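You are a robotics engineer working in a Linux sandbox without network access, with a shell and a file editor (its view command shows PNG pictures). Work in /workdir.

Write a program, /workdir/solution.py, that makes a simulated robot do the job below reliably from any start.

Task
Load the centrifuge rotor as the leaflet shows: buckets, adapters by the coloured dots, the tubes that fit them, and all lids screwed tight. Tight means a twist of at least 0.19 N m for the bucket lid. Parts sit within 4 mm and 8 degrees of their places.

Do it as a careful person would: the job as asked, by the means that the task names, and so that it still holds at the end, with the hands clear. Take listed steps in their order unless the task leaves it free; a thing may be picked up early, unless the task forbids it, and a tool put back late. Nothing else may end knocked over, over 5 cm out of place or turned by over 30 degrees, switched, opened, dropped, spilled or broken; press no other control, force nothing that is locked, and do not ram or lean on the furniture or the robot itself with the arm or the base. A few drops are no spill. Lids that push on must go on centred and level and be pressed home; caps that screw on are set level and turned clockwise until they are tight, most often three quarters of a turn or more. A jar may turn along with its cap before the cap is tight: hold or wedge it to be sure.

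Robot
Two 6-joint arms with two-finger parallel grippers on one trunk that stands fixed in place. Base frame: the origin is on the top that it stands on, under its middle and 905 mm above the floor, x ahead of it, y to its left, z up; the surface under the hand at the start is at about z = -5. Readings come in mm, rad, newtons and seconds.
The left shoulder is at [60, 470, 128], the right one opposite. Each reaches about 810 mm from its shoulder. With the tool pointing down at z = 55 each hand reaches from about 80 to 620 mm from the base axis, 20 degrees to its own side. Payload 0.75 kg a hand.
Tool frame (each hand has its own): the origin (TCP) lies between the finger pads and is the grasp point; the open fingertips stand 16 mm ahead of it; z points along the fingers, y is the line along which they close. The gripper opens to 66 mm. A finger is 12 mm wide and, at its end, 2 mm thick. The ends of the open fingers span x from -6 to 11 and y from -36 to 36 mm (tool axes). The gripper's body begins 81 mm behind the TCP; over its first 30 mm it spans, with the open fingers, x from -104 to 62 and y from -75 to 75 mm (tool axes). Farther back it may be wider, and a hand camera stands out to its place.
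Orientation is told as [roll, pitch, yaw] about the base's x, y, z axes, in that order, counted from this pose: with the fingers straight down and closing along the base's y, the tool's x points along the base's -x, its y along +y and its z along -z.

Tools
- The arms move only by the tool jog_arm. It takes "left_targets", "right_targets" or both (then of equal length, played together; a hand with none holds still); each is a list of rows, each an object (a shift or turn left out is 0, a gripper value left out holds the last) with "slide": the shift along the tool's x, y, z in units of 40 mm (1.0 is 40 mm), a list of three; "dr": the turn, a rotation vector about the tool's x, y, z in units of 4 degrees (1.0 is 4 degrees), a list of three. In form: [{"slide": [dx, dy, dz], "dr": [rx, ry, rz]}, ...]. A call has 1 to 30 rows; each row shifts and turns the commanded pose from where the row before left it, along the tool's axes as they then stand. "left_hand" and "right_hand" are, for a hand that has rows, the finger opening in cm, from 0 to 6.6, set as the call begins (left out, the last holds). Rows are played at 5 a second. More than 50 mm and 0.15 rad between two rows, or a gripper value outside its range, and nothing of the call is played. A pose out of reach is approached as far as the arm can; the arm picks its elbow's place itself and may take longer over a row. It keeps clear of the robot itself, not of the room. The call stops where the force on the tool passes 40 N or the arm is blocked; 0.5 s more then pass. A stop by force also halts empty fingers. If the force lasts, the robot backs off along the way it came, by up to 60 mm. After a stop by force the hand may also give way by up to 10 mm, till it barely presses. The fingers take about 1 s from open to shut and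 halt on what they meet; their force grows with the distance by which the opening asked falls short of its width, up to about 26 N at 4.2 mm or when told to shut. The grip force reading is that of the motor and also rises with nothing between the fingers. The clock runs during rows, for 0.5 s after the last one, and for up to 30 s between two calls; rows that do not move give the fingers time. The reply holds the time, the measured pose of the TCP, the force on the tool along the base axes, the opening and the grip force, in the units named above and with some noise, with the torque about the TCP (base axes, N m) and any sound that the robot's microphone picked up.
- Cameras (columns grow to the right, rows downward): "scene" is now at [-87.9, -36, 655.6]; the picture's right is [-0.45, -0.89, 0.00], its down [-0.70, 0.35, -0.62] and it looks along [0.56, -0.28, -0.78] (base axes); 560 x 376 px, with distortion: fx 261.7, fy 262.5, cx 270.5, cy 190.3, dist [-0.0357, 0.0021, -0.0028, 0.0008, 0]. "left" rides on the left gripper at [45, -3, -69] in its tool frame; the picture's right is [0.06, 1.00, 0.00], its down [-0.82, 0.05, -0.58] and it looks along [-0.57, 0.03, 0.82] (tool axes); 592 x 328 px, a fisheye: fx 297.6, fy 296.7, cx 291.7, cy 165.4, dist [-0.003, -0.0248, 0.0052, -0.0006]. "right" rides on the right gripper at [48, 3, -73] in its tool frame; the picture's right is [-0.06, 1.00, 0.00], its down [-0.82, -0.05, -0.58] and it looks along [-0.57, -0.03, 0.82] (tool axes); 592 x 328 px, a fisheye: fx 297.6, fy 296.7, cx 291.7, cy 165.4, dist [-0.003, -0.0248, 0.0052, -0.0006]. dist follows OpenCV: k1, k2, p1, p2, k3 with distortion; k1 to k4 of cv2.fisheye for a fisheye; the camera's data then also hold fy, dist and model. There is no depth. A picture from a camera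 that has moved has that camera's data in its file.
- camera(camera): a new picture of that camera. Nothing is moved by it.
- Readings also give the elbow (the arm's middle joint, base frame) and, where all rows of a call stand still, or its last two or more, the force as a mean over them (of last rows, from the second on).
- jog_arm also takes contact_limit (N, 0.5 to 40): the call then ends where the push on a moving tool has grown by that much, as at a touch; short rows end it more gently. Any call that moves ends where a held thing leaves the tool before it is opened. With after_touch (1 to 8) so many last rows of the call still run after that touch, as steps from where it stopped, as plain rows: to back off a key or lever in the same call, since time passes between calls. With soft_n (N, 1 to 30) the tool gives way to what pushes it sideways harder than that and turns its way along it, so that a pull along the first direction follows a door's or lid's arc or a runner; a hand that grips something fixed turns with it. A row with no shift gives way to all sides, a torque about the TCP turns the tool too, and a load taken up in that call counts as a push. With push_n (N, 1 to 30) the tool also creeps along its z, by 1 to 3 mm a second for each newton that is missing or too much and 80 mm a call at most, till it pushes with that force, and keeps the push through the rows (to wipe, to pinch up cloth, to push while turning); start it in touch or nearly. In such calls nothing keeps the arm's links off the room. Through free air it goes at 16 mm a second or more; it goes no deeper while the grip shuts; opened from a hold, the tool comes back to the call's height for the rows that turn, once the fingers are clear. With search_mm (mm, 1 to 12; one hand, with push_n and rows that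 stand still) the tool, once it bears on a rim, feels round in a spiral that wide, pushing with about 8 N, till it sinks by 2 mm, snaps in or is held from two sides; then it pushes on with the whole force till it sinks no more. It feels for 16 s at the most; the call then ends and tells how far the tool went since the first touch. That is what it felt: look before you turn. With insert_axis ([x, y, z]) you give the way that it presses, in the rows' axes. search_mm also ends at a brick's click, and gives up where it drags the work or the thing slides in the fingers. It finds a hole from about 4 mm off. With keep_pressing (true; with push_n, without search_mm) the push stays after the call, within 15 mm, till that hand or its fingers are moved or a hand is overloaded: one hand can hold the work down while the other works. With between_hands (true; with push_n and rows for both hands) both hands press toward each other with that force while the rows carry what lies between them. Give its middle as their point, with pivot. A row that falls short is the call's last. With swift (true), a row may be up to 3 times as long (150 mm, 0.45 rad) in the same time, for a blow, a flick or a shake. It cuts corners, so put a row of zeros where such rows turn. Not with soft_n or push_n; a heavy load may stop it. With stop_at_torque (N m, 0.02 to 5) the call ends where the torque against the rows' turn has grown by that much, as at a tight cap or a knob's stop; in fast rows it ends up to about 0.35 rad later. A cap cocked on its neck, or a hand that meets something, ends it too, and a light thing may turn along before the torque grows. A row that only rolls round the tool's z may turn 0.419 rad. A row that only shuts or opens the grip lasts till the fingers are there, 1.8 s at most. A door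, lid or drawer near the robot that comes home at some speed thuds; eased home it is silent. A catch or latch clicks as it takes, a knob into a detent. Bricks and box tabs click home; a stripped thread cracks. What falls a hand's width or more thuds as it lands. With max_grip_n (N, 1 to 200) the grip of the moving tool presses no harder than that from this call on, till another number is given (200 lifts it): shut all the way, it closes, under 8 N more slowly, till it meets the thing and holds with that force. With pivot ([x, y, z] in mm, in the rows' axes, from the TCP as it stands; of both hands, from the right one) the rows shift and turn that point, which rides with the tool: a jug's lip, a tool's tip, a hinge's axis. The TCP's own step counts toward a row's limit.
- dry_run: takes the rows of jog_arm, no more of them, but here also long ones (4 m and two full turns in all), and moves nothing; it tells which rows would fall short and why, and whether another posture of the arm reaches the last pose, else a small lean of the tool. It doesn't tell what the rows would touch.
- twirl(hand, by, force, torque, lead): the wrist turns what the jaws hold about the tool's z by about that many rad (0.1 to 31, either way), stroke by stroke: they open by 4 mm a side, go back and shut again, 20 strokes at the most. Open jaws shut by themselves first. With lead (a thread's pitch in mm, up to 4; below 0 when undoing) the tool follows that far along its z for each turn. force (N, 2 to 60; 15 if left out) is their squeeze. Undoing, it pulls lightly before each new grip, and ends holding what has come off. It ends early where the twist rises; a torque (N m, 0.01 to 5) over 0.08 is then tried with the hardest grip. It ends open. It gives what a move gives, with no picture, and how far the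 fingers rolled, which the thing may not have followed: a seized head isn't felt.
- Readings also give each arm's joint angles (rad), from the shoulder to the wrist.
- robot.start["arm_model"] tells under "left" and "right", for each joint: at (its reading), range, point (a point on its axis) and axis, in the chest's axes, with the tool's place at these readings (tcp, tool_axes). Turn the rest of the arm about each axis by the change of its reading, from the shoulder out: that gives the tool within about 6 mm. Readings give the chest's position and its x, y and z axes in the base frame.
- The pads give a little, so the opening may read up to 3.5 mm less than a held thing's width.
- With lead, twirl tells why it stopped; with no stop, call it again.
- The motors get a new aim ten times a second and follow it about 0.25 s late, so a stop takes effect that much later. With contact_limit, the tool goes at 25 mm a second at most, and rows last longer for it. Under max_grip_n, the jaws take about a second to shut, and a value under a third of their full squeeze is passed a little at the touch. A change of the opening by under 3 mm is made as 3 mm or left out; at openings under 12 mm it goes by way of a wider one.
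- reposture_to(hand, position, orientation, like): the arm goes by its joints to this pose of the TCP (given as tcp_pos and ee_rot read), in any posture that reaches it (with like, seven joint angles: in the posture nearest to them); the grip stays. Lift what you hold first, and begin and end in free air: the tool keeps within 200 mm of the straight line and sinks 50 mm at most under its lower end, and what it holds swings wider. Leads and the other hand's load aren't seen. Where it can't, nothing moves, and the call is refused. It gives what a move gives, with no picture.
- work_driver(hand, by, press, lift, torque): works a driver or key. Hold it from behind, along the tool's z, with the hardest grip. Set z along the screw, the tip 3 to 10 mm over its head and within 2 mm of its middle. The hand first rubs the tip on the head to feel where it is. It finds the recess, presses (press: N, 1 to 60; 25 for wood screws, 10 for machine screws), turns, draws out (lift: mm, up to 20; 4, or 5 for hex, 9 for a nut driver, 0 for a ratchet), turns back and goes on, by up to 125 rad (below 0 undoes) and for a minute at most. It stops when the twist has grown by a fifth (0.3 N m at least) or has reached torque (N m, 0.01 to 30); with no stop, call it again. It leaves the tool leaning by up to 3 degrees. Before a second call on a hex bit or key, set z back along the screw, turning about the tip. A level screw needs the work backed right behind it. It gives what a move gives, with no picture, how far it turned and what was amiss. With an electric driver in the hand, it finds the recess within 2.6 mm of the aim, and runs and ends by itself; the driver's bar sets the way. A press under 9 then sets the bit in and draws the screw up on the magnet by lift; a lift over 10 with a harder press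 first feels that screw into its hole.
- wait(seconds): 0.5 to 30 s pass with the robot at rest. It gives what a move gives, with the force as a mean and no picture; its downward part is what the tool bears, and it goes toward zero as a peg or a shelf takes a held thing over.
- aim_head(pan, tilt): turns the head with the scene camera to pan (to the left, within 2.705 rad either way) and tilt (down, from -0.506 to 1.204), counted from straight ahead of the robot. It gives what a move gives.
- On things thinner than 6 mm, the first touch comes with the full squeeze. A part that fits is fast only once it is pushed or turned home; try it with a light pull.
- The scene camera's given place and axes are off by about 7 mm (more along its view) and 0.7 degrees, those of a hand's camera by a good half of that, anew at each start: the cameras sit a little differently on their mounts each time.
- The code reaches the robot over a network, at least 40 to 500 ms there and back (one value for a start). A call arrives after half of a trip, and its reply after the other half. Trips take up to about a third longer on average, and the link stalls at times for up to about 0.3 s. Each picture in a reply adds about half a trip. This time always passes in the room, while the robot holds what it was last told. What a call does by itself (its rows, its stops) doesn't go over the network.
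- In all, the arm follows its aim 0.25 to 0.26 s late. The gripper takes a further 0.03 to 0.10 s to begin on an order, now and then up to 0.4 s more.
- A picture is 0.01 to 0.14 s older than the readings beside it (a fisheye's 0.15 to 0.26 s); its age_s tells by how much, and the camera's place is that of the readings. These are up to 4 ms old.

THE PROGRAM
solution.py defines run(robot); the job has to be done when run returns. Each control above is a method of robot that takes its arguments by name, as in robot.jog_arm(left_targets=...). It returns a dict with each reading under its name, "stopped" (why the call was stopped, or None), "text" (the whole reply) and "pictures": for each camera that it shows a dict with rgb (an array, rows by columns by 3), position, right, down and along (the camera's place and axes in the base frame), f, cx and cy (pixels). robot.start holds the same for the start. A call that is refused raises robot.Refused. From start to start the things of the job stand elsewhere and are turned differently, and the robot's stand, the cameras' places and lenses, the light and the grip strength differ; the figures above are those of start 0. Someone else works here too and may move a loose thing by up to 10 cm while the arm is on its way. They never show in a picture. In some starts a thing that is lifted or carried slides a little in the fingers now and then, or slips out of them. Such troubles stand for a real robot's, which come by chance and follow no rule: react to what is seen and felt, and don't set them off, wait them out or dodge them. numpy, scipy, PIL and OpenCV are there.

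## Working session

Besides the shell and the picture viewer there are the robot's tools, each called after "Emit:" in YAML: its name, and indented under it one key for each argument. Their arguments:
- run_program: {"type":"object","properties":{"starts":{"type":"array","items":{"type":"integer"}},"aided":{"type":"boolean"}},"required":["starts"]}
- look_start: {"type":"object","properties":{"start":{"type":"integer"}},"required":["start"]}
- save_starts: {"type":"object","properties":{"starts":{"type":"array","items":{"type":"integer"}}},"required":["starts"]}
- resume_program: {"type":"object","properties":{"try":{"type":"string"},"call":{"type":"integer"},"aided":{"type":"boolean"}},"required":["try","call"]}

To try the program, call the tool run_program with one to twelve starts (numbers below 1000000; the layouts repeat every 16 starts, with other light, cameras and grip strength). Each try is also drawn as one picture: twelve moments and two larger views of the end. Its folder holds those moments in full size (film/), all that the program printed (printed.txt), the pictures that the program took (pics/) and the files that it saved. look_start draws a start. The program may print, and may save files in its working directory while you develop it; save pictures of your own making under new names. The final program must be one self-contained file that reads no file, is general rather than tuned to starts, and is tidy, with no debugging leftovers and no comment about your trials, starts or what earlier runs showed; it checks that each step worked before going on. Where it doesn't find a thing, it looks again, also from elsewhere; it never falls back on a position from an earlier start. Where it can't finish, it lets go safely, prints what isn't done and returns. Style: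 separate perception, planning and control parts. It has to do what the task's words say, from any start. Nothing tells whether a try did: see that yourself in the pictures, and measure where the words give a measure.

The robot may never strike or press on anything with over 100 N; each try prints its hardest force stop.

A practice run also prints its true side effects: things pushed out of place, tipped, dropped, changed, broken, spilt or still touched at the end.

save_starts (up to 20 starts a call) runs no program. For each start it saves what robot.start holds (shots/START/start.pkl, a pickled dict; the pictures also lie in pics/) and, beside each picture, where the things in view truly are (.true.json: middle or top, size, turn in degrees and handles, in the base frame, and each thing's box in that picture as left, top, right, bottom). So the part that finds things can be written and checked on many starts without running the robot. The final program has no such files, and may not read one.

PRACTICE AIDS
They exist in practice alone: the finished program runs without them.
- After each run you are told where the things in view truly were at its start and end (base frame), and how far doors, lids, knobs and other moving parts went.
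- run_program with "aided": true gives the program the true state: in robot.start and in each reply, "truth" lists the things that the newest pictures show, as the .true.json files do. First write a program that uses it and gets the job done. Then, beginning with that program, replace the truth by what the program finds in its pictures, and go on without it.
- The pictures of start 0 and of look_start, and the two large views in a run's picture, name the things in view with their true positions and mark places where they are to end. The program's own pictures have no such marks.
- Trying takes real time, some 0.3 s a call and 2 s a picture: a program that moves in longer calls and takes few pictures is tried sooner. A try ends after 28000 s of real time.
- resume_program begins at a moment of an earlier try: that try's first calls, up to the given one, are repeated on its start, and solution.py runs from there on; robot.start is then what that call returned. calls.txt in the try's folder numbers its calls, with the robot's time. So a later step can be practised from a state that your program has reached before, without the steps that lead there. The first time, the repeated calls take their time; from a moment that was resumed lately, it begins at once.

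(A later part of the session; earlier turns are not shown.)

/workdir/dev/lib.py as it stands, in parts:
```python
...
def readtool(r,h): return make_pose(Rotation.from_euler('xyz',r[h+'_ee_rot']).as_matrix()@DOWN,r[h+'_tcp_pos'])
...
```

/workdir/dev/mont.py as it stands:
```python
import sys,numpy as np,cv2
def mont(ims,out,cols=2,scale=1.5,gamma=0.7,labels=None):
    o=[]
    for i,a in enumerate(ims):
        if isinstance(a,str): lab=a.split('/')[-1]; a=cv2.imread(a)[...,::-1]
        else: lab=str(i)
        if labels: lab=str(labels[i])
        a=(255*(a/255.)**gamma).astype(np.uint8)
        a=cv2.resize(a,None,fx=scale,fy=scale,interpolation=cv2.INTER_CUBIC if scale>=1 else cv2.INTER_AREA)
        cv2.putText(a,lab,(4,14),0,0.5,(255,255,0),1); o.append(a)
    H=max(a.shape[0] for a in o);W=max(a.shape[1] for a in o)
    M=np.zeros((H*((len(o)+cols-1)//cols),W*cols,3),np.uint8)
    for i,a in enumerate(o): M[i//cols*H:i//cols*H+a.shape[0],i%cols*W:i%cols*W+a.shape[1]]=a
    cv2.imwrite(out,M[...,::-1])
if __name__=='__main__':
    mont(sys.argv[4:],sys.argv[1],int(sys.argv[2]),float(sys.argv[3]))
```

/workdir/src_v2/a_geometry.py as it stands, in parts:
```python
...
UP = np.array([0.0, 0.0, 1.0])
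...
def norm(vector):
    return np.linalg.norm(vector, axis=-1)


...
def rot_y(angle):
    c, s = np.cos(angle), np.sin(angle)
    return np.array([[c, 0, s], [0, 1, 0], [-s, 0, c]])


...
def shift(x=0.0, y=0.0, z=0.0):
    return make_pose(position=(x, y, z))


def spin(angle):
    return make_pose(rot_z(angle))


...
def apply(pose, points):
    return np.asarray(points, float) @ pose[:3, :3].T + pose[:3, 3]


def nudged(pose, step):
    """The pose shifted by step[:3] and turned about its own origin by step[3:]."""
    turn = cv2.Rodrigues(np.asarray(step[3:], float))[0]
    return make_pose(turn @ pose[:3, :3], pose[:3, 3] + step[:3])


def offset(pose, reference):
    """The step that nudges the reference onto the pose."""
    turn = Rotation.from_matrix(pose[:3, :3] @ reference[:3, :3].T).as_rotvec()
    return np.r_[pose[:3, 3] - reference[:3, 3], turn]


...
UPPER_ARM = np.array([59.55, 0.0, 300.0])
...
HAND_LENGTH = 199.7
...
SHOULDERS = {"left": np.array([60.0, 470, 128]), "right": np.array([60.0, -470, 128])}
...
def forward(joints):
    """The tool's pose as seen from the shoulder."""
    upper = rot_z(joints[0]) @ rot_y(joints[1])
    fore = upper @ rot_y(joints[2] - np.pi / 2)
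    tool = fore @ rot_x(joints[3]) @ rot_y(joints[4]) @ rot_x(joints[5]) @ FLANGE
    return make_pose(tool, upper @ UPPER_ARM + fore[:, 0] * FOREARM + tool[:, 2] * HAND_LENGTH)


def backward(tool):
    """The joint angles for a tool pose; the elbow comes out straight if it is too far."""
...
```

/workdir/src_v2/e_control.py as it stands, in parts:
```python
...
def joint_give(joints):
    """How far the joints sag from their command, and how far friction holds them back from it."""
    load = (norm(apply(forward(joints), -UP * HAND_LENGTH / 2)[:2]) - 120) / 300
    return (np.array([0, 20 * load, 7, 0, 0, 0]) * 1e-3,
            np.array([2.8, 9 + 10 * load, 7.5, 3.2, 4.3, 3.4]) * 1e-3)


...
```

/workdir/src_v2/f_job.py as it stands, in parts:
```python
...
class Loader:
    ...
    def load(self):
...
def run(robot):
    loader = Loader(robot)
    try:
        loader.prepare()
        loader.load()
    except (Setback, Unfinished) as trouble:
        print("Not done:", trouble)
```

```bash
cd /workdir && cat > dev/lagdata.py <<'EOF'
exec(open('/workdir/dev/lib.py').read())
def jac(q):
    T=forward(q);return np.stack([offset(forward(q+1e-6*e),T)/1e-6 for e in np.eye(6)],1)*np.r_[[1e-3]*3,1,1,1][:,None]
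def lagdata(run):
    """per jog call: side,q,cmd joints,tau,q before,cmd path"""
    L=pickle.load(open(f'/workdir/runs/{run}/log.pkl','rb'));out=[]
    for h in SHOULDERS:
        J=[e for e in L if e[1]=='jog_arm' and h+'_targets' in e[2]];S=shift(*-SHOULDERS[h])
        meas=[S@readtool(e[3],h) for e in J];steps=[[nudged(np.eye(4),np.r_[np.array(r.get('slide',[0,0,0]))*40,np.radians(np.array(r.get('dr',[0,0,0]))*4)]) for r in e[2][h+'_targets']] for e in J]
        Q=np.array([backward(m) for m in meas]);tau=np.array([jac(q).T@np.r_[e[3][h+'_wrist_force'],e[3][h+'_wrist_torque']] for q,e in zip(Q,J)])
        n=next((i for i,e in enumerate(J) if e[3]['stopped']),len(J))
        st=pickle.load(open(f'/workdir/shots/{run.split("start")[1]}/start.pkl','rb'));C=S@readtool(st,h);C0=C
        rel=[];R=np.eye(4)
        for s in steps[:n]:
            p=[]
            for x in s: R=R@x;p.append(R)
            rel.append(p)
        out.append(dict(run=run,h=h,n=n,C0=C0,rel=rel,Q=Q[:n],tau=tau[:n],call=[e[0] for e in J[:n]],w=[e[3][h+'_grip_width'] for e in J[:n]]))
    return out
if __name__=='__main__':
    from scipy.optimize import least_squares
    D=[d for r in sys.argv[1:] for d in lagdata(r) if d['n']>60]
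    def grav(q):
        up=rot_y(q[1])@UPPER_ARM;T=spin(-q[0])@forward(q);w=apply(T,-UP*HAND_LENGTH);return np.array([up[0],w[0]-up[0],T[0,3]-w[0]])/300
    for d in D:
        G=np.array([grav(q) for q in d['Q']]);d['G']=G
        def res(x,full=False):
            C0=nudged(d['C0'],x);lag=np.array([backward(C0@p[-1]) for p in d['rel']])-d['Q'];r=[];co=[]
            for j in range(6):
                A=np.c_[d['tau'][:,j],G[:,j-1:] if j in(1,2) else G[:,:0]];c=np.linalg.lstsq(A,lag[:,j]*1e3,rcond=None)[0];r.append(lag[:,j]*1e3-A@c);co.append(c)
            return (lag,co,np.std(r,1)) if full else np.concatenate(r)
        x=least_squares(res,np.zeros(6),x_scale=[1,1,1,.003,.003,.003],max_nfev=4).x;d['lag'],co,sd=res(x,True);d['C0']=nudged(d['C0'],x)
        print(d['run'][9:],d['h'][0],d['n'],x[:3].round(1),'k',*[c.round(1) for c in co],'sd',sd.round(1))
    pickle.dump(D,open('/tmp/lag.pkl','wb'))
EOF
python3 dev/lagdata.py 016_start{0,2,4,5,6,8,10,11,13}
```

```text
0 r 237 [-0.6  0.8  4.2] k [-4.7] [ -5.9 -14.3  -7.7 -21.2] [-2.4 -3.6  2.3] [0.7] [0.1] [-41.2] sd [ 3.3 10.5  4.5  3.7  4.8  4.2]
2 r 261 [-2.   0.3  4.5] k [-4.2] [ -4.6 -13.3  -4.1 -56.5] [ -2.4  -2.9 -21.4] [-1.5] [0.6] [-23.6] sd [ 5.  11.5  6.4  4.6  5.4  6.6]
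4 r 244 [-0.8  0.4  4.5] k [-4.] [ -4.3  -9.1  -8.2 -59.6] [-2.4 -2.9 -2.6] [-2.6] [0.6] [-35.9] sd [ 3.1 11.8  4.6  3.5  5.3  4.4]
5 l 100 [ 1.2 -0.6  3.5] k [-1.4] [ -0.9 -15.7  -9.9 -52.3] [-1.8 -8.8  8.6] [-0.8] [0.9] [-50.5] sd [ 3.5 19.6  8.3  2.6  6.9  4.2]
5 r 253 [-0.6 -1.1  4.7] k [-1.] [ -2.2 -13.  -13.9 -30.9] [-1.6 -2.  -0.1] [-3.5] [0.8] [-39.8] sd [ 3.2 18.5  8.5  3.1  6.5  4.5]
6 l 208 [-1.5 -0.2  4. ] k [-2.] [ -3.  -19.4 -10.3 -28.1] [ -1.6  -5.1 -12.1] [-3.9] [0.7] [-53.8] sd [ 3.5 18.2  8.5  3.8  6.4  4.5]
6 r 159 [-2.9  0.   3.4] k [-2.9] [ -1.4 -22.5 -11.  -15.3] [-1.7 -6.6  6.6] [-0.7] [0.7] [-27.2] sd [ 3.7 18.4  8.6  3.7  6.7  5.2]
8 l 122 [-4.6 -1.9  3. ] k [-6.] [ -3.3 -13.9 -10.3 -61.4] [ -1.1  -2.6 -13.3] [-7.7] [-0.2] [-100.] sd [13.8 16.5  9.   3.3  6.8  7.9]
8 r 285 [-1.8  0.6  4.4] k [-2.6] [ -0.9 -19.   -7.5 -27.3] [-2.   2.2  3.3] [-0.6] [1.3] [-36.8] sd [ 3.3 19.6 11.3  3.9  7.4  4.5]
10 l 105 [-0.5  0.8  5. ] k [-2.8] [ -2.5 -23.8  -6.1 -51.7] [ -2.1  -8.  -10.5] [-1.5] [0.8] [-38.4] sd [ 2.7 17.5  6.6  3.2  5.4  4.1]
10 r 175 [-1.1  0.2  4. ] k [-3.4] [ -0.  -27.6  -8.4 -31.5] [-2.2 -8.6 -9.2] [-1.] [1.2] [-31.1] sd [ 4.1 18.7  9.2  3.4  7.1  4.8]
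11 r 250 [-0.3 -2.1  4.4] k [-3.] [ -6.4  -5.2 -10.4 -47.6] [ -2.6   0.1 -13.4] [-1.7] [-0.2] [-37.9] sd [3.6 9.6 5.8 4.  5.5 4.9]
13 r 245 [-0.5  0.5  4.3] k [-4.1] [ -5.8 -11.3  -6.7 -52.8] [ -2.6  -4.3 -31. ] [-1.3] [-0.6] [-33.3] sd [3.  7.9 4.1 3.3 4.6 3.9]
```

```bash
cd /workdir && cat > /tmp/g.py <<'EOF'
exec(open('/workdir/dev/lib.py').read())
D=pickle.load(open('/tmp/lag.pkl','rb'))
for d in D:
    Q,lag,G=d['Q'],d['lag']*1e3,d['G'];n=len(Q);dirs=np.zeros((n,6))
    for i in range(1,n):
        C=np.array([backward(d['C0']@p) for p in [d['rel'][i-1][-1]]+d['rel'][i]]);q=Q[i-1].copy();run=np.zeros(6)
        if len(C)<4 or norm(C[-1]-C[-2])>1e-9: continue
        for c in C[1:]:
            sag,band=joint_give(q);q2=np.clip(q,c+sag-band*1.2,c+sag+band*1.2);dq=q2-q;q=q2
            run=np.where(dq*run<0,dq,run+dq)
        dirs[i]=np.sign(run)*(abs(run)>.004)
    d['dirs']=dirs;o=[]
    for j in range(6):
        k=dirs[:,j]!=0;s=dirs[k,j];sb=np.array([joint_give(q) for q in Q[k]])*1e3;old=lag[k,j]+sb[:,0,j]-s*sb[:,1,j]
        L=sb[:,0,1]/20
        A=np.c_[np.ones(k.sum()),s] if j not in(1,2) else np.c_[np.ones(k.sum()),s,L-1,s*(L-1)]
        w=np.ones(len(s))
        for _ in range(8): c=np.linalg.lstsq(A*w[:,None],lag[k,j]*w,rcond=None)[0];r=lag[k,j]-A@c;w=1/np.sqrt(1+(r/2)**2)
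        if j<3 or j==4: o.append('%s %.1f/%.1f'%(' '.join('%.1f'%x for x in c),1.48*np.median(abs(r)),1.48*np.median(abs(old))))
    print(d['run'][9:],d['h'][0],' | '.join(o))
pickle.dump(D,open('/tmp/lag.pkl','wb'))
EOF
python3 /tmp/g.py
```

```text
0 r -0.6 3.7 2.8/3.0 | -19.5 19.4 -17.6 9.5 2.8/2.7 | -4.3 6.4 4.2 -1.7 3.6/3.5 | 1.3 3.5 3.8/4.4
2 r 0.4 6.1 4.9/6.3 | -14.5 17.9 -15.7 10.4 3.9/6.4 | -3.9 8.4 5.1 -1.6 5.2/5.8 | 0.1 3.6 4.7/4.6
4 r 0.6 3.4 2.5/3.0 | -19.6 18.6 -18.0 11.8 2.8/3.1 | -4.7 8.5 0.5 0.5 3.6/4.6 | 1.4 4.5 4.1/4.3
5 l 0.6 2.9 2.9/2.5 | -20.2 19.0 -20.5 12.0 4.5/4.0 | -9.9 8.7 -1.3 2.8 6.3/7.0 | 3.5 5.4 5.6/6.8
5 r -0.3 2.8 2.5/2.6 | -21.9 18.9 -15.6 9.6 5.1/5.4 | -3.6 6.8 -1.1 2.3 4.8/6.4 | 0.6 3.5 4.6/5.3
6 l 0.1 4.1 3.3/3.9 | -22.5 20.1 -18.2 12.0 4.6/6.5 | -7.8 6.8 0.7 -0.2 7.0/6.7 | 1.7 3.8 5.8/5.9
6 r 0.8 3.7 2.3/2.8 | -20.4 16.9 -16.4 9.0 3.7/5.6 | -7.5 9.4 2.7 -0.3 6.5/7.1 | 2.5 4.6 5.6/5.7
8 l 4.1 14.5 4.3/17.6 | -20.1 18.3 -14.6 9.0 3.8/4.5 | -2.7 5.7 -5.3 -2.7 8.1/8.8 | 1.3 3.0 6.5/7.5
8 r 1.5 3.0 3.4/3.7 | -19.0 17.6 -19.2 8.8 6.1/6.1 | 1.0 9.3 6.7 1.4 7.2/14.2 | -2.0 4.4 5.9/6.3
10 l 0.9 2.3 2.2/2.3 | -21.0 19.7 -20.9 10.4 4.0/4.0 | -9.1 8.4 -1.3 -0.2 6.1/6.0 | 1.7 2.6 4.7/5.4
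10 r 1.5 4.3 3.9/4.3 | -21.1 19.2 -19.8 11.6 4.4/4.9 | -10.7 10.6 -1.6 3.5 8.2/8.0 | -0.3 4.3 6.6/6.7
11 r 0.3 4.2 2.7/2.9 | -20.5 19.2 -14.6 10.3 3.8/4.5 | -1.3 7.5 1.1 1.4 5.0/7.5 | 0.7 3.2 4.2/4.7
13 r 0.3 2.6 3.0/3.0 | -19.5 17.8 -16.7 9.3 3.3/3.6 | -5.7 6.2 1.8 -1.0 3.3/3.7 | 1.5 3.3 3.4/4.3
```

```bash
cd /workdir && cat > /tmp/g.py <<'EOF'
exec(open('/workdir/dev/lib.py').read())
D=pickle.load(open('/tmp/lag.pkl','rb'))
d=[d for d in D if d['run'].endswith('t5') and d['h']=='right'][0]
for i in range(60,84):
    sag,band=joint_give(d['Q'][i]);print(d['call'][i],len(d['rel'][i]),'dq',((d['Q'][i]-d['Q'][i-1])[:3]*1e3).round(),'drag',((d['lag'][i]+sag)/band)[:3].round(1),'tau',d['tau'][i][:3].round(1))
EOF
python3 /tmp/g.py | sed -E 's/ +/ /g'
```

```text
191 5 dq [-2. 5. 31.] drag [0.5 1. 1.7] tau [-0.4 -1.6 -0.1]
192 5 dq [ 2. 0. 22.] drag [0.4 1.4 1.1] tau [ 0.3 -6.3 -6. ]
193 1 dq [-0. -0. 0.] drag [0.4 1.4 1.1] tau [0.2 0.3 0.8]
194 8 dq [ -1. -38. -102.] drag [ 0.1 -1.1 0.5] tau [-0.2 3.3 1.8]
197 22 dq [ -556. -1041. 659.] drag [-0. -0.7 1.3] tau [ 0.2 -0. -3. ]
198 13 dq [-1021. 7. 8.] drag [-0.2 0.7 0.3] tau [ 0.4 -0.3 -0. ]
217 30 dq [1638. 201. 127.] drag [-2.4 0.8 -1.1] tau [-0.7 0.7 3.3]
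218 19 dq [ 339. 1102. -1174.] drag [0. 0.8 1.6] tau [-1.7 1.6 4.8]
220 5 dq [-11. 47. -17.] drag [-1.1 0.5 3.2] tau [-0.6 2.2 5.2]
222 8 dq [-11. 39. 15.] drag [-0.9 0.7 2.9] tau [ 0.2 -2.5 -2.1]
223 1 dq [-0. -0. 0.] drag [-0.9 0.7 2.9] tau [-0.3 -1.8 -0.6]
224 6 dq [ -0. -19. -52.] drag [-0.6 -0.9 -0.7] tau [0.6 4.7 2.3]
226 23 dq [-124. -338. 383.] drag [-0.7 -1.2 2.1] tau [ 1.2 0.4 -4.3]
227 4 dq [-0. -1. 37.] drag [ 1.5 -0.6 1.3] tau [ 0.9 0.3 -3.3]
229 4 dq [ 12. 78. -88.] drag [1.1 0.7 1. ] tau [-0.9 1.5 4.5]
230 4 dq [ 1. 0. 29.] drag [0.3 0.2 2.4] tau [ 0.3 -1.1 -2. ]
231 5 dq [-0. 4. 32.] drag [-1.4 0.9 1.3] tau [ 0.6 -1.6 -1.2]
232 6 dq [-0. 17. 44.] drag [-1.2 0.8 1.4] tau [ 0.1 -1.4 -1.1]
233 5 dq [-1. 9. 15.] drag [-1. 0.9 2.4] tau [ 0.1 -3.3 -2.1]
234 5 dq [ 0. 7. 22.] drag [-0.5 1. 1.7] tau [-0.3 -2.3 -2.2]
235 1 dq [-1. 4. 4.] drag [-0.2 0.8 1.1] tau [ 0.2 -2.5 -2.5]
236 8 dq [ 19. 26. -198.] drag [ 0.9 1. -0.6] tau [-1.2 1.2 4.2]
239 22 dq [ -821. -1178. 808.] drag [-2.1 -1.5 1.3] tau [ 0.3 0.1 -2.6]
240 13 dq [-1053. -1. 5.] drag [-1. 0.8 0.5] tau [ 0.1 -0.1 0.7]
```

```bash
cd /workdir && wc -l src/*.py && cat src/e_control.py
```

```text
  142 src/a_geometry.py
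  145 src/b_parts.py
  558 src/c_perception.py
  320 src/d_planning.py
  180 src/e_control.py
  363 src/f_job.py
 1708 total
# ======================================================================================
# Control
# ======================================================================================


class Setback(Exception):
    """A step did not work out; it may be tried again."""


class Unfinished(Exception):
    """The job cannot be carried on."""


def given_pose(picture):
    u, _, v = np.linalg.svd(np.array([picture["right"], picture["down"], picture["along"]]).T)
    return make_pose(u @ v, picture["position"])


class Link:
    """Calls the robot and keeps its newest readings."""

    def __init__(self, robot):
        self.robot = robot
        self.readings = dict(robot.start)

    def call(self, name, **arguments):
        try:
            reply = getattr(self.robot, name)(**arguments)
        except self.robot.Refused as refusal:
            raise Setback(f"{name} was refused: {refusal}") from refusal
        self.readings.update(reply)
        return reply

    def picture(self, camera):
        return self.call("camera", camera=camera)["pictures"][camera]


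def joint_give(joints):
    """How far the joints sag from their command, and how far friction holds them back from it."""
    load = (norm(apply(forward(joints), -UP * HAND_LENGTH / 2)[:2]) - 120) / 300
    return (np.array([0, 20 * load, 7, 0, 0, 0]) * 1e-3,
            np.array([2.8, 9 + 10 * load, 7.5, 3.2, 4.3, 3.4]) * 1e-3)


def command_for(joints, drag):
    """The command that holds the joints here; drag tells which way it pulls each, from -1 to 1."""
    sag, band = joint_give(joints)
    return joints - sag + drag * band


def rows_between(start, end):
    """Rows that take the commanded joint angles from the start to the end."""
    step = offset(inverse(forward(start)) @ forward(end), np.eye(4))
    if norm(step[:3]) > 45 or norm(step[3:]) > 0.145:
        return rows_between(start, (start + end) / 2) + rows_between((start + end) / 2, end)
    return [{"slide": (step[:3] / 40).tolist(), "dr": (np.degrees(step[3:]) / 4).tolist()}]


class Arm:
    """Moves one arm through true tool poses, leading each joint by its sag and friction."""
    LEAST_STEP = np.array([1.0, 2.0, 1.2, 1.5, 1.2, 2.5]) * 1e-3

    def __init__(self, link, side):
        self.link, self.side = link, side
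        mount = inverse(self._read_tool()) @ given_pose(link.picture(side))
        self.rig = HandRig(SHOULDERS[side], mount)
        self.drag = np.zeros(6)
        self.load = None
        self.calibrated = False

    def reading(self, name):
        return np.array(self.link.readings[f"{self.side}_{name}"], float)

    def _read_tool(self):
        rotation = Rotation.from_euler("xyz", self.reading("ee_rot")).as_matrix() @ DOWN
        return make_pose(rotation, self.reading("tcp_pos"))

    @property
    def joints(self):
        return backward(shift(*-self.rig.shoulder) @ self._read_tool())

    @property
    def tool(self):
        return self.rig.tool(self.joints)

    @property
    def opening(self):
        return float(self.reading("grip_width"))

    @property
    def twist(self):
        """The torque against a clockwise turn of the tool."""
        return -self.reading("wrist_torque") @ self._read_tool()[:3, 2]

    @property
    def pinch(self):
        """The frame in the middle of the grip on the load, with the tool's axes."""
        return make_pose(self.tool[:3, :3], self.load.top - 6 * self.load.pose[:3, 2])

    def view(self):
        return View(self.link.picture(self.side), self.rig, self.joints, self.opening)

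    def _jog(self, rows, **options):
        """Play the rows; tells why the robot stopped early, if it did."""
        for first in range(0, len(rows), 30):
            before = self.tool
            reply = self.link.call("jog_arm", **{f"{self.side}_targets": rows[first:first + 30]}, **options)
            if self.load:
                self.load.pose = self.tool @ inverse(before) @ self.load.pose
            if reply["stopped"]:
                return reply["stopped"]
        return None

    def attempt(self, poses, touching=False, **options):
        """Follow the poses; tells why the robot stopped early, if it did."""
        start = aim = self.joints
        path = np.array([self.rig.joints(pose) for pose in poses])
        commands, drag = [command_for(start, self.drag)], np.clip(self.drag, -0.5, 0.5)
        for index, joints in enumerate(path):
            ahead = path[index:] - aim
            far = np.abs(ahead) > self.LEAST_STEP
            drag = np.where(far.any(0), np.sign(ahead[far.argmax(0), range(6)]), drag)
            aim = np.where((np.abs(drag) == 1) & ((joints - aim) * drag > 0), joints, aim)
            commands.append(command_for(aim, drag))
        rows = [row for pair in zip(commands, commands[1:]) for row in rows_between(*pair)]
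        stopped = self._jog(rows + [{}, {}], **options)
        sag, band = joint_give(self.joints)
        self.drag = ((self.joints if stopped else commands[-1]) - self.joints + sag) / band
        if not (touching or stopped):
            moved = np.abs(self.joints - start) > 2 * self.LEAST_STEP
            self.drag = np.clip(np.where(moved, (self.drag + drag) / 2, self.drag), -1.1, 1.1)
        return stopped

    def follow(self, poses, **options):
        stopped = self.attempt(poses, **options)
        if stopped:
            raise Setback(f"the {self.side} arm stopped: {stopped}")

    def straight(self, goal, step=5.0, **options):
        """Go straight to the goal; gives the step by which the tool misses it."""
        if not self.rig.reaches(goal, -0.1):
            raise Setback(f"the {self.side} arm does not reach that far")
        self.follow(between(self.rig, self.tool, goal, step), **options)
        return offset(self.tool, goal)

    def settle(self, goal, sideways, upward):
        """Go to the goal and correct the rest till it is within these bounds; tells whether it is."""
        for _ in range(4):
            miss = self.straight(goal)
            if norm(miss[:2]) < sideways and abs(miss[2]) < upward:
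                return True
            if norm(miss[:3]) > 9:
                break
        return False

    def grip(self, opening):
        self._jog([{}], **{f"{self.side}_hand": opening / 10})

    def has_hold_of(self, part):
        return abs(self.opening - HANDLING[part.kind].width) < 4.5

    def hold(self, part):
        """Shut the fingers on the part, which centres it between them."""
        self.grip(0)
        if not self.has_hold_of(part):
            self.grip(HANDLING[part.kind].opening)
            raise Setback(f"the fingers missed the {part.kind}")
        aside = apply(inverse(self.tool), part.top)[1]
        part.pose = shift(*-aside * self.tool[:3, 1]) @ part.pose
        self.load, part.held = part, True

    def release(self, opening):
        if self.load:
            self.load.held, self.load = False, None
        self.grip(opening)

    def back_off(self, distance):
        self.straight(eased(self.rig, self.tool @ shift(z=-distance)), 8)
```

```bash
cd /workdir && cat src/f_job.py
```

```text
# ======================================================================================
# The job
# ======================================================================================

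CALIBRATION_STANCES = ((0, 0, 0), (0.5, 0.4, 0.2), (1.5, -0.2, -0.2), (2.5, 0.1, 0.1), (1.2, 0.25, 0.3),
                       (0, -0.35, 0), (-1.2, 0.25, -0.3), (-2.5, 0.1, -0.1), (-1.5, -0.2, 0.2), (-0.4, 0.5, -0.2))
TIGHT_TORQUE = 0.36     # as read, with the wrist's friction in it
LEAST_TURN = 1.5 * np.pi
SIDESTEPS = (shift(y=1.5), shift(y=-1.5), shift(x=1.5), shift(x=-1.5))


class Loader:
    """Does the steps of the leaflet in their order and checks each."""

    def __init__(self, robot):
        self.link = Link(robot)
        self.arms = {side: Arm(self.link, side) for side in SHOULDERS}
        self.head = HeadRig()
        rigs = {side: arm.rig for side, arm in self.arms.items()}
        self.world = World([self.head, *rigs.values()])
        self.planner = Planner(self.world, rigs)
        self.active = None
        self.slots = []

    # ---- getting about

    def travel(self, arm, goal, opening=None):
        points = hand_points(arm.opening if arm.load else FULL_OPENING)
        if arm.load:
            points = np.vstack([points, apply(inverse(arm.tool) @ arm.load.pose, part_points(arm.load))])
        route = self.planner.route(arm.side, arm.tool, goal, points, [arm.load])
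        if not route:
            via = self.planner.resting_pose(arm.side, -0.6, 270)
            legs = [self.planner.route(arm.side, *ends, points, [arm.load]) for ends in ((arm.tool, via), (via, goal))]
            if not all(legs):
                raise Setback(f"there is no free way for the {arm.side} arm")
            route = legs[0] + legs[1]
        arm.follow(route, **({f"{arm.side}_hand": opening / 10} if opening else {}))

    def park(self, arm):
        self.travel(arm, self.planner.resting_pose(arm.side, -0.3, 295))
        self.travel(arm, self.planner.resting_pose(arm.side, 0.7, 295))

    def activate(self, side):
        """Make this the arm that works, with the other out of its way."""
        arm = self.arms.get(side)
        if self.active and self.active is not arm:
            self.park(self.active)
        self.active = arm
        return arm

    # ---- looking

    def head_view(self, pan, tilt):
        self.link.call("aim_head", pan=float(pan), tilt=float(tilt))
        return self.scene_view()

    def scene_view(self):
        picture = self.link.picture("scene")
        view = View(picture, self.head, given_pose(picture))
        for arm in self.arms.values():
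            view.blank(arm.rig.body(arm.joints)) if arm is self.active else None
        return view

    def survey(self):
        """Find the rotor and all parts with the scene camera."""
        pan, _ = self.link.readings["head pan, tilt"]
        for turn, tilt in ((0, 1.0), (-0.35, 0.9), (0.35, 0.9), (0, 0.75)):
            view = self.head_view(pan + turn, tilt)
            for kind, count in WANTED.items():
                rotors, missing = self.world.of_kind("rotor"), count - len(self.world.of_kind(kind))
                if kind == "rotor":
                    spots = grid(np.arange(150, 520, 8), np.arange(-520, 520, 8))
                elif rotors:
                    spots = rotors[0].middle[:2] + grid(np.arange(-220, 220, 4), np.arange(-460, 460, 4))
                else:
                    break
                for pose in self.world.search(view, kind, spots)[:missing] if missing else ():
                    self.world.loosen_standing(self.world.add(kind, pose), 20)
            self.world.observe(view)
            if len(self.world.things) == sum(WANTED.values()):
                break
        else:
            missing = [kind for kind, count in WANTED.items() if len(self.world.of_kind(kind)) < count]
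            raise Unfinished("not found: " + ", ".join(missing))
        for bucket in self.world.of_kind("bucket"):
            self.world.aim_pins(view, bucket)
        for thing in self.world.things[1:]:
            self.world.widen([thing], [4, 4, 0, 0, 0, 0.15])
        self.planner.map_tray()
        self.slots = [Slot(self.world.things[0], quarter) for quarter in range(4)]

    def calibrate(self, arm):
        """Look at the things from many sides to learn where the arm and its camera truly are."""
        rotor, *parts = self.world.things
        parts.sort(key=lambda part: (part.kind == "lid", abs(norm(part.middle - arm.rig.shoulder) - 380)))
        targets = [rotor.middle + UP * 50] + [part.middle for part in parts]
        good = 0
        self.travel(arm, self.planner.resting_pose(arm.side, -0.3, 295))
        for stance in CALIBRATION_STANCES:
            tool = self.planner.viewpoint(arm.side, targets, *stance)
            if tool is not None:
                self.travel(arm, tool)
                good += max(self.world.observe(arm.view()).values(), default=0) > 0.7
        arm.calibrated = good >= 5

    def employ(self, side):
        """Make this the arm that works, with a fresh try at its calibration if that failed before."""
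        arm = self.activate(side)
        if not arm.calibrated:
            self.calibrate(arm)
        if not arm.calibrated:
            raise Setback(f"the {arm.side} camera does not see the things where they should be")
        return arm

    def locate(self, arm, part, doubt):
        """Look closely at a part that is about to be taken."""
        view, before = arm.view(), part.pose
        self.world.loosen_standing(part, doubt)
        match = self.world.observe(view, [part]).get(part, 0)
        if part.kind == "bucket" and match > 0.4:
            self.world.aim_pins(view, part)
            self.world.loosen_standing(part, 1)
            match = self.world.observe(view).get(part, 0)
        if match < 0.5:
            part.pose, part.lost = before, True
            raise Setback(f"the {part.kind} is not where it was")

    def inspect_load(self, arm):
        """See how the part sits in the fingers."""
        part = arm.load
        if not arm.has_hold_of(part):
            raise Setback(f"the {part.kind} is not in the fingers")
        view, pinch = arm.view(), arm.pinch
        slips = [shift(z=-slide) @ pinch @ make_pose(rot_y(angle)) @ inverse(pinch)
                 for angle, slide in grid(np.radians(np.arange(-60, 61, 3)), (-3, 0, 3, 6, 10))]
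        self.world.reconsider(view, [part], slips)
        self.world.loosen(part, [0.7, 1, 2, 0.012, 0.012, 0.02], arm.pinch)
        if self.world.observe(view, [part]).get(part, 0) < World.MATCH:
            raise Setback(f"the {part.kind} is not seen in the fingers")
        return view

    def inspect_slot(self, arm, slot):
        """See how the parts in a slot sit; tells how well the uppermost matches the picture."""
        view, top = arm.view(), slot.parts[-1]
        loaded = [slot.rotor] + [thing for thing in self.world.things if thing.seated]
        self.world.widen(loaded, np.array([0.1, 0.1, 0, 0, 0, 0.001]) * (10 if top.kind == "lid" else 1))
        self.world.reconsider(view, slot.parts, [slot.swung(angle) for angle in np.radians(np.arange(-40, 41, 2))])
        self.world.widen(slot.parts, [0.6, 0.8, 0.3, 0.004, 0.012, 0.01], slot.pins)
        return self.world.observe(view, [top]).get(top, 0)

    # ---- handling

    def take(self, arm, move):
        part, handling = move.part, HANDLING[move.part.kind]
        held = grasp(part.kind, move.take, move.tilt)
        planned = part.pose
        self.travel(arm, part.pose @ held @ shift(z=-HOVER), handling.opening)
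        self.locate(arm, part, 7)
        moved = offset(part.pose, planned)
        if norm(moved[:3]) > 20 or abs(moved[5]) > 0.35:
            return False
        arm.straight(part.pose @ held @ shift(z=-handling.depth - 17), 7)
        self.locate(arm, part, 2)
        if not arm.settle(part.pose @ held, 1.8, 1.8):
            raise Setback(f"the fingers do not get round the {part.kind}")
        arm.hold(part)
        arm.straight(shift(z=50 if part.is_tube else 25) @ arm.tool, 7)
        part.sunk = 0
        view = self.inspect_load(arm)
        if part.kind == "bucket":
            self.world.aim_pins(view, part)
        return True

    def tool_for(self, arm, move, height):
        """The tool's pose that has its load at this height above the move's place."""
        held = inverse(arm.load.pose) @ arm.tool
        heading = move.take if arm.load.kind == "bucket" else bearing(held[:, 1]) - np.pi / 2
        return move.place @ shift(z=height) @ spin(move.put - heading) @ held

    def lower(self, arm, move, height):
        """Lower the load to this height above its place; tells whether it got there unhindered."""
        arm.straight(self.tool_for(arm, move, height), touching=True)
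        short = (inverse(move.place) @ arm.load.pose)[2, 3] - max(height, 0)
        if height < 0:
            return short < min(0.7 * HANDLING[arm.load.kind].mouth, 5)
        return short < (1.5 if arm.reading("wrist_force")[2] > 12 else 3.5)

    def line_up(self, arm, move, high, low):
        """Come down from the one height to the other till the load hangs right above its place."""
        for tolerance in (0.9, 1.2, 1.6, 2.2):
            arm.straight(self.tool_for(arm, move, (high + low) / 2))
            self.inspect_load(arm)
            if move.slot and move.slot.rotor.misses:
                raise Setback("the rotor is not seen where it was")
            arm.straight(self.tool_for(arm, move, low))
            if norm((inverse(move.place) @ arm.load.pose)[:2, 3]) < tolerance:
                return
            arm.straight(self.tool_for(arm, move, high), 7)
        raise Setback(f"the {arm.load.kind} does not come over its place")

    def let_go(self, arm):
        arm.release(HANDLING[arm.load.kind].opening)
        arm.back_off(45)

    def set_down(self, arm, move):
        self.travel(arm, self.tool_for(arm, move, 25))
        self.inspect_load(arm)
        arm.straight(self.tool_for(arm, move, 8))
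        self.lower(arm, move, -1)
        move.part.pose = make_pose(rot_z(bearing(move.part.pose[:, 0])), (*move.part.middle[:2], 0))
        self.let_go(arm)
        self.locate(arm, move.part, 3)

    def seat(self, part, slot):
        """Take the part as sitting in the slot, with the play that it has there."""
        place = slot.seat(part.kind)
        part.pose = place @ spin(bearing((inverse(place) @ part.pose)[:, 0]))
        part.seated, part.sunk = True, HANDLING[part.kind].mouth * (part.kind != "lid")
        self.world.loosen(part, [0.8, 0.8, 0.3, 0.008, 0.008, 0.02], shift(*part.middle))
        if part not in slot.parts:
            slot.parts.append(part)

    def leave(self, arm, slot):
        """Let go of the part in the slot, and see that it stays there."""
        part = arm.load
        self.seat(part, slot)
        self.let_go(arm)
        if self.inspect_slot(arm, slot) < (0.35 if part.kind == "lid" else 0.5):
            raise Setback(f"the {part.kind} is not seen in its place")

    def insert(self, arm, move):
        part, mouth = move.part, HANDLING[move.part.kind].mouth
        if part.kind == "lid":
            heights = (-1, -3)
            self.travel(arm, self.tool_for(arm, move, 68))
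            self.inspect_load(arm)
            if not self.lower(arm, move, 45) or not self.lower(arm, move, mouth + 22):
                raise Setback("the lid does not pass over the tube")
        else:
            heights = (mouth - 5, mouth - 15, mouth / 2 - 8, 8, -1.5)
            self.travel(arm, self.tool_for(arm, move, mouth + 22))
        for move.tweak in (shift(),) + (spin(0.14), spin(-0.14)) * (part.kind == "bucket") + SIDESTEPS:
            self.line_up(arm, move, mouth + 22, mouth + 3)
            if all(self.lower(arm, move, height) for height in heights):
                break
            arm.straight(self.tool_for(arm, move, mouth + 22), 7)
        else:
            raise Setback(f"the {part.kind} does not go in")
        if part.kind == "lid":
            self.screw(arm, move.slot, press=2.5)
        self.leave(arm, move.slot)

    def screw(self, arm, slot, press):
        """Turn the gripped lid clockwise for one stroke, or till it is tight."""
        lid = arm.load
        path = self.planner.helix(arm.side, lid, shift(z=-press) @ arm.tool, TURN_STEP)
        done, wary = 0, 0
        while done < len(path) - 3 and not slot.tight and arm.has_hold_of(lid):
            if wary or arm.twist > TIGHT_TORQUE / 2:
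                done, wary = done + 1, max(wary - 1, 0)
                arm.attempt([path[done]], touching=True)
                slot.tight = arm.twist > TIGHT_TORQUE
            else:
                wary = 10 * bool(arm.attempt(path[done + 3:done + 80:3], touching=True, stop_at_torque=0.2))
                done = max(np.argmin([abs(arm.rig.joints(pose)[5] - arm.joints[5]) for pose in path]), done + 1)
        slot.turned += done * TURN_STEP

    def tighten(self, slot):
        """Grip the slot's lid afresh and turn it on."""
        lid = slot.parts[-1]
        stroke = self.planner.stroke(lid, sorted(self.arms, key=lambda side: self.arms[side] is not self.active))
        if stroke is None:
            raise Unfinished("a lid cannot be reached to turn it")
        arm, held = self.employ(stroke[0]), stroke[1]
        self.travel(arm, eased(arm.rig, lid.pose @ held @ shift(z=-45)), opening=FULL_OPENING)
        self.inspect_slot(arm, slot)
        arm.straight(eased(arm.rig, lid.pose @ held @ shift(z=-25)))
        if not arm.settle(lid.pose @ held, 2.0, 3.0):
            raise Setback("the fingers do not get round the lid")
        arm.hold(lid)
        self.screw(arm, slot, press=1.0)
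        self.leave(arm, slot)

    # ---- the order of work

    def next_move(self):
        """The next move of the leaflet's present step; the hardest slot is served first."""
        level = min(len(slot.parts) for slot in self.slots)
        side_costs = {side: 0.12 * (arm is not self.active) + 0.2 * (not arm.calibrated)
                      for side, arm in self.arms.items()}
        moves = [self.planner.best_move(slot, side_costs) for slot in self.slots if len(slot.parts) == level]
        if not any(moves):
            raise Unfinished("no part for the next step can be brought to the rotor")
        return max(filter(None, moves), key=lambda move: move.cost)

    def find_again(self, part):
        self.activate(None)
        view = self.scene_view()
        spots = part.middle[:2] + grid(np.arange(-160, 160, 4), np.arange(-160, 160, 4))
        poses = self.world.search(view, part.kind, spots, [part])
        if not poses:
            raise Unfinished(f"a {part.kind} is not found")
        part.pose, part.lost, part.misses = poses[0], False, 0
        self.world.loosen_standing(part, 5)
        self.world.observe(view)
        if part.kind == "bucket":
            self.world.aim_pins(view, part)

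    def recover(self):
        arm = self.active
        part = arm.load
        if part and not part.seated:
            if arm.has_hold_of(part):
                raise Unfinished("holding")
            part.lost = True
        arm.release(arm.opening if part and not part.seated else FULL_OPENING)
        arm.back_off(45)

    def advance(self):
        self.world.observe(self.scene_view())
        for part in self.world.things:
            if part.lost:
                self.find_again(part)
        for slot in self.slots:
            if len(slot.parts) == len(slot.kinds) and not slot.tight:
                return self.tighten(slot)
        move = self.next_move()
        arm = self.employ(move.side)
        if self.take(arm, move):
            if move.slot:
                self.insert(arm, move)
            else:
                self.set_down(arm, move)

    def prepare(self):
        for arm in self.arms.values():
            self.park(arm)
        self.survey()
        rotor = self.slots[0].rotor
        for side in sorted(SHOULDERS, key=lambda side: -norm(SHOULDERS[side] - rotor.middle)):
            self.calibrate(self.activate(side))

    def load(self):
        setbacks = 0
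        while not all(slot.tight for slot in self.slots):
            try:
                self.advance()
            except Setback:
                setbacks += 1
                if setbacks > 8:
                    raise
                self.recover()
        self.activate(None)


def run(robot):
    loader = Loader(robot)
    try:
        loader.prepare()
        loader.load()
    except (Setback, Unfinished) as trouble:
        print("Not done:", trouble)
```

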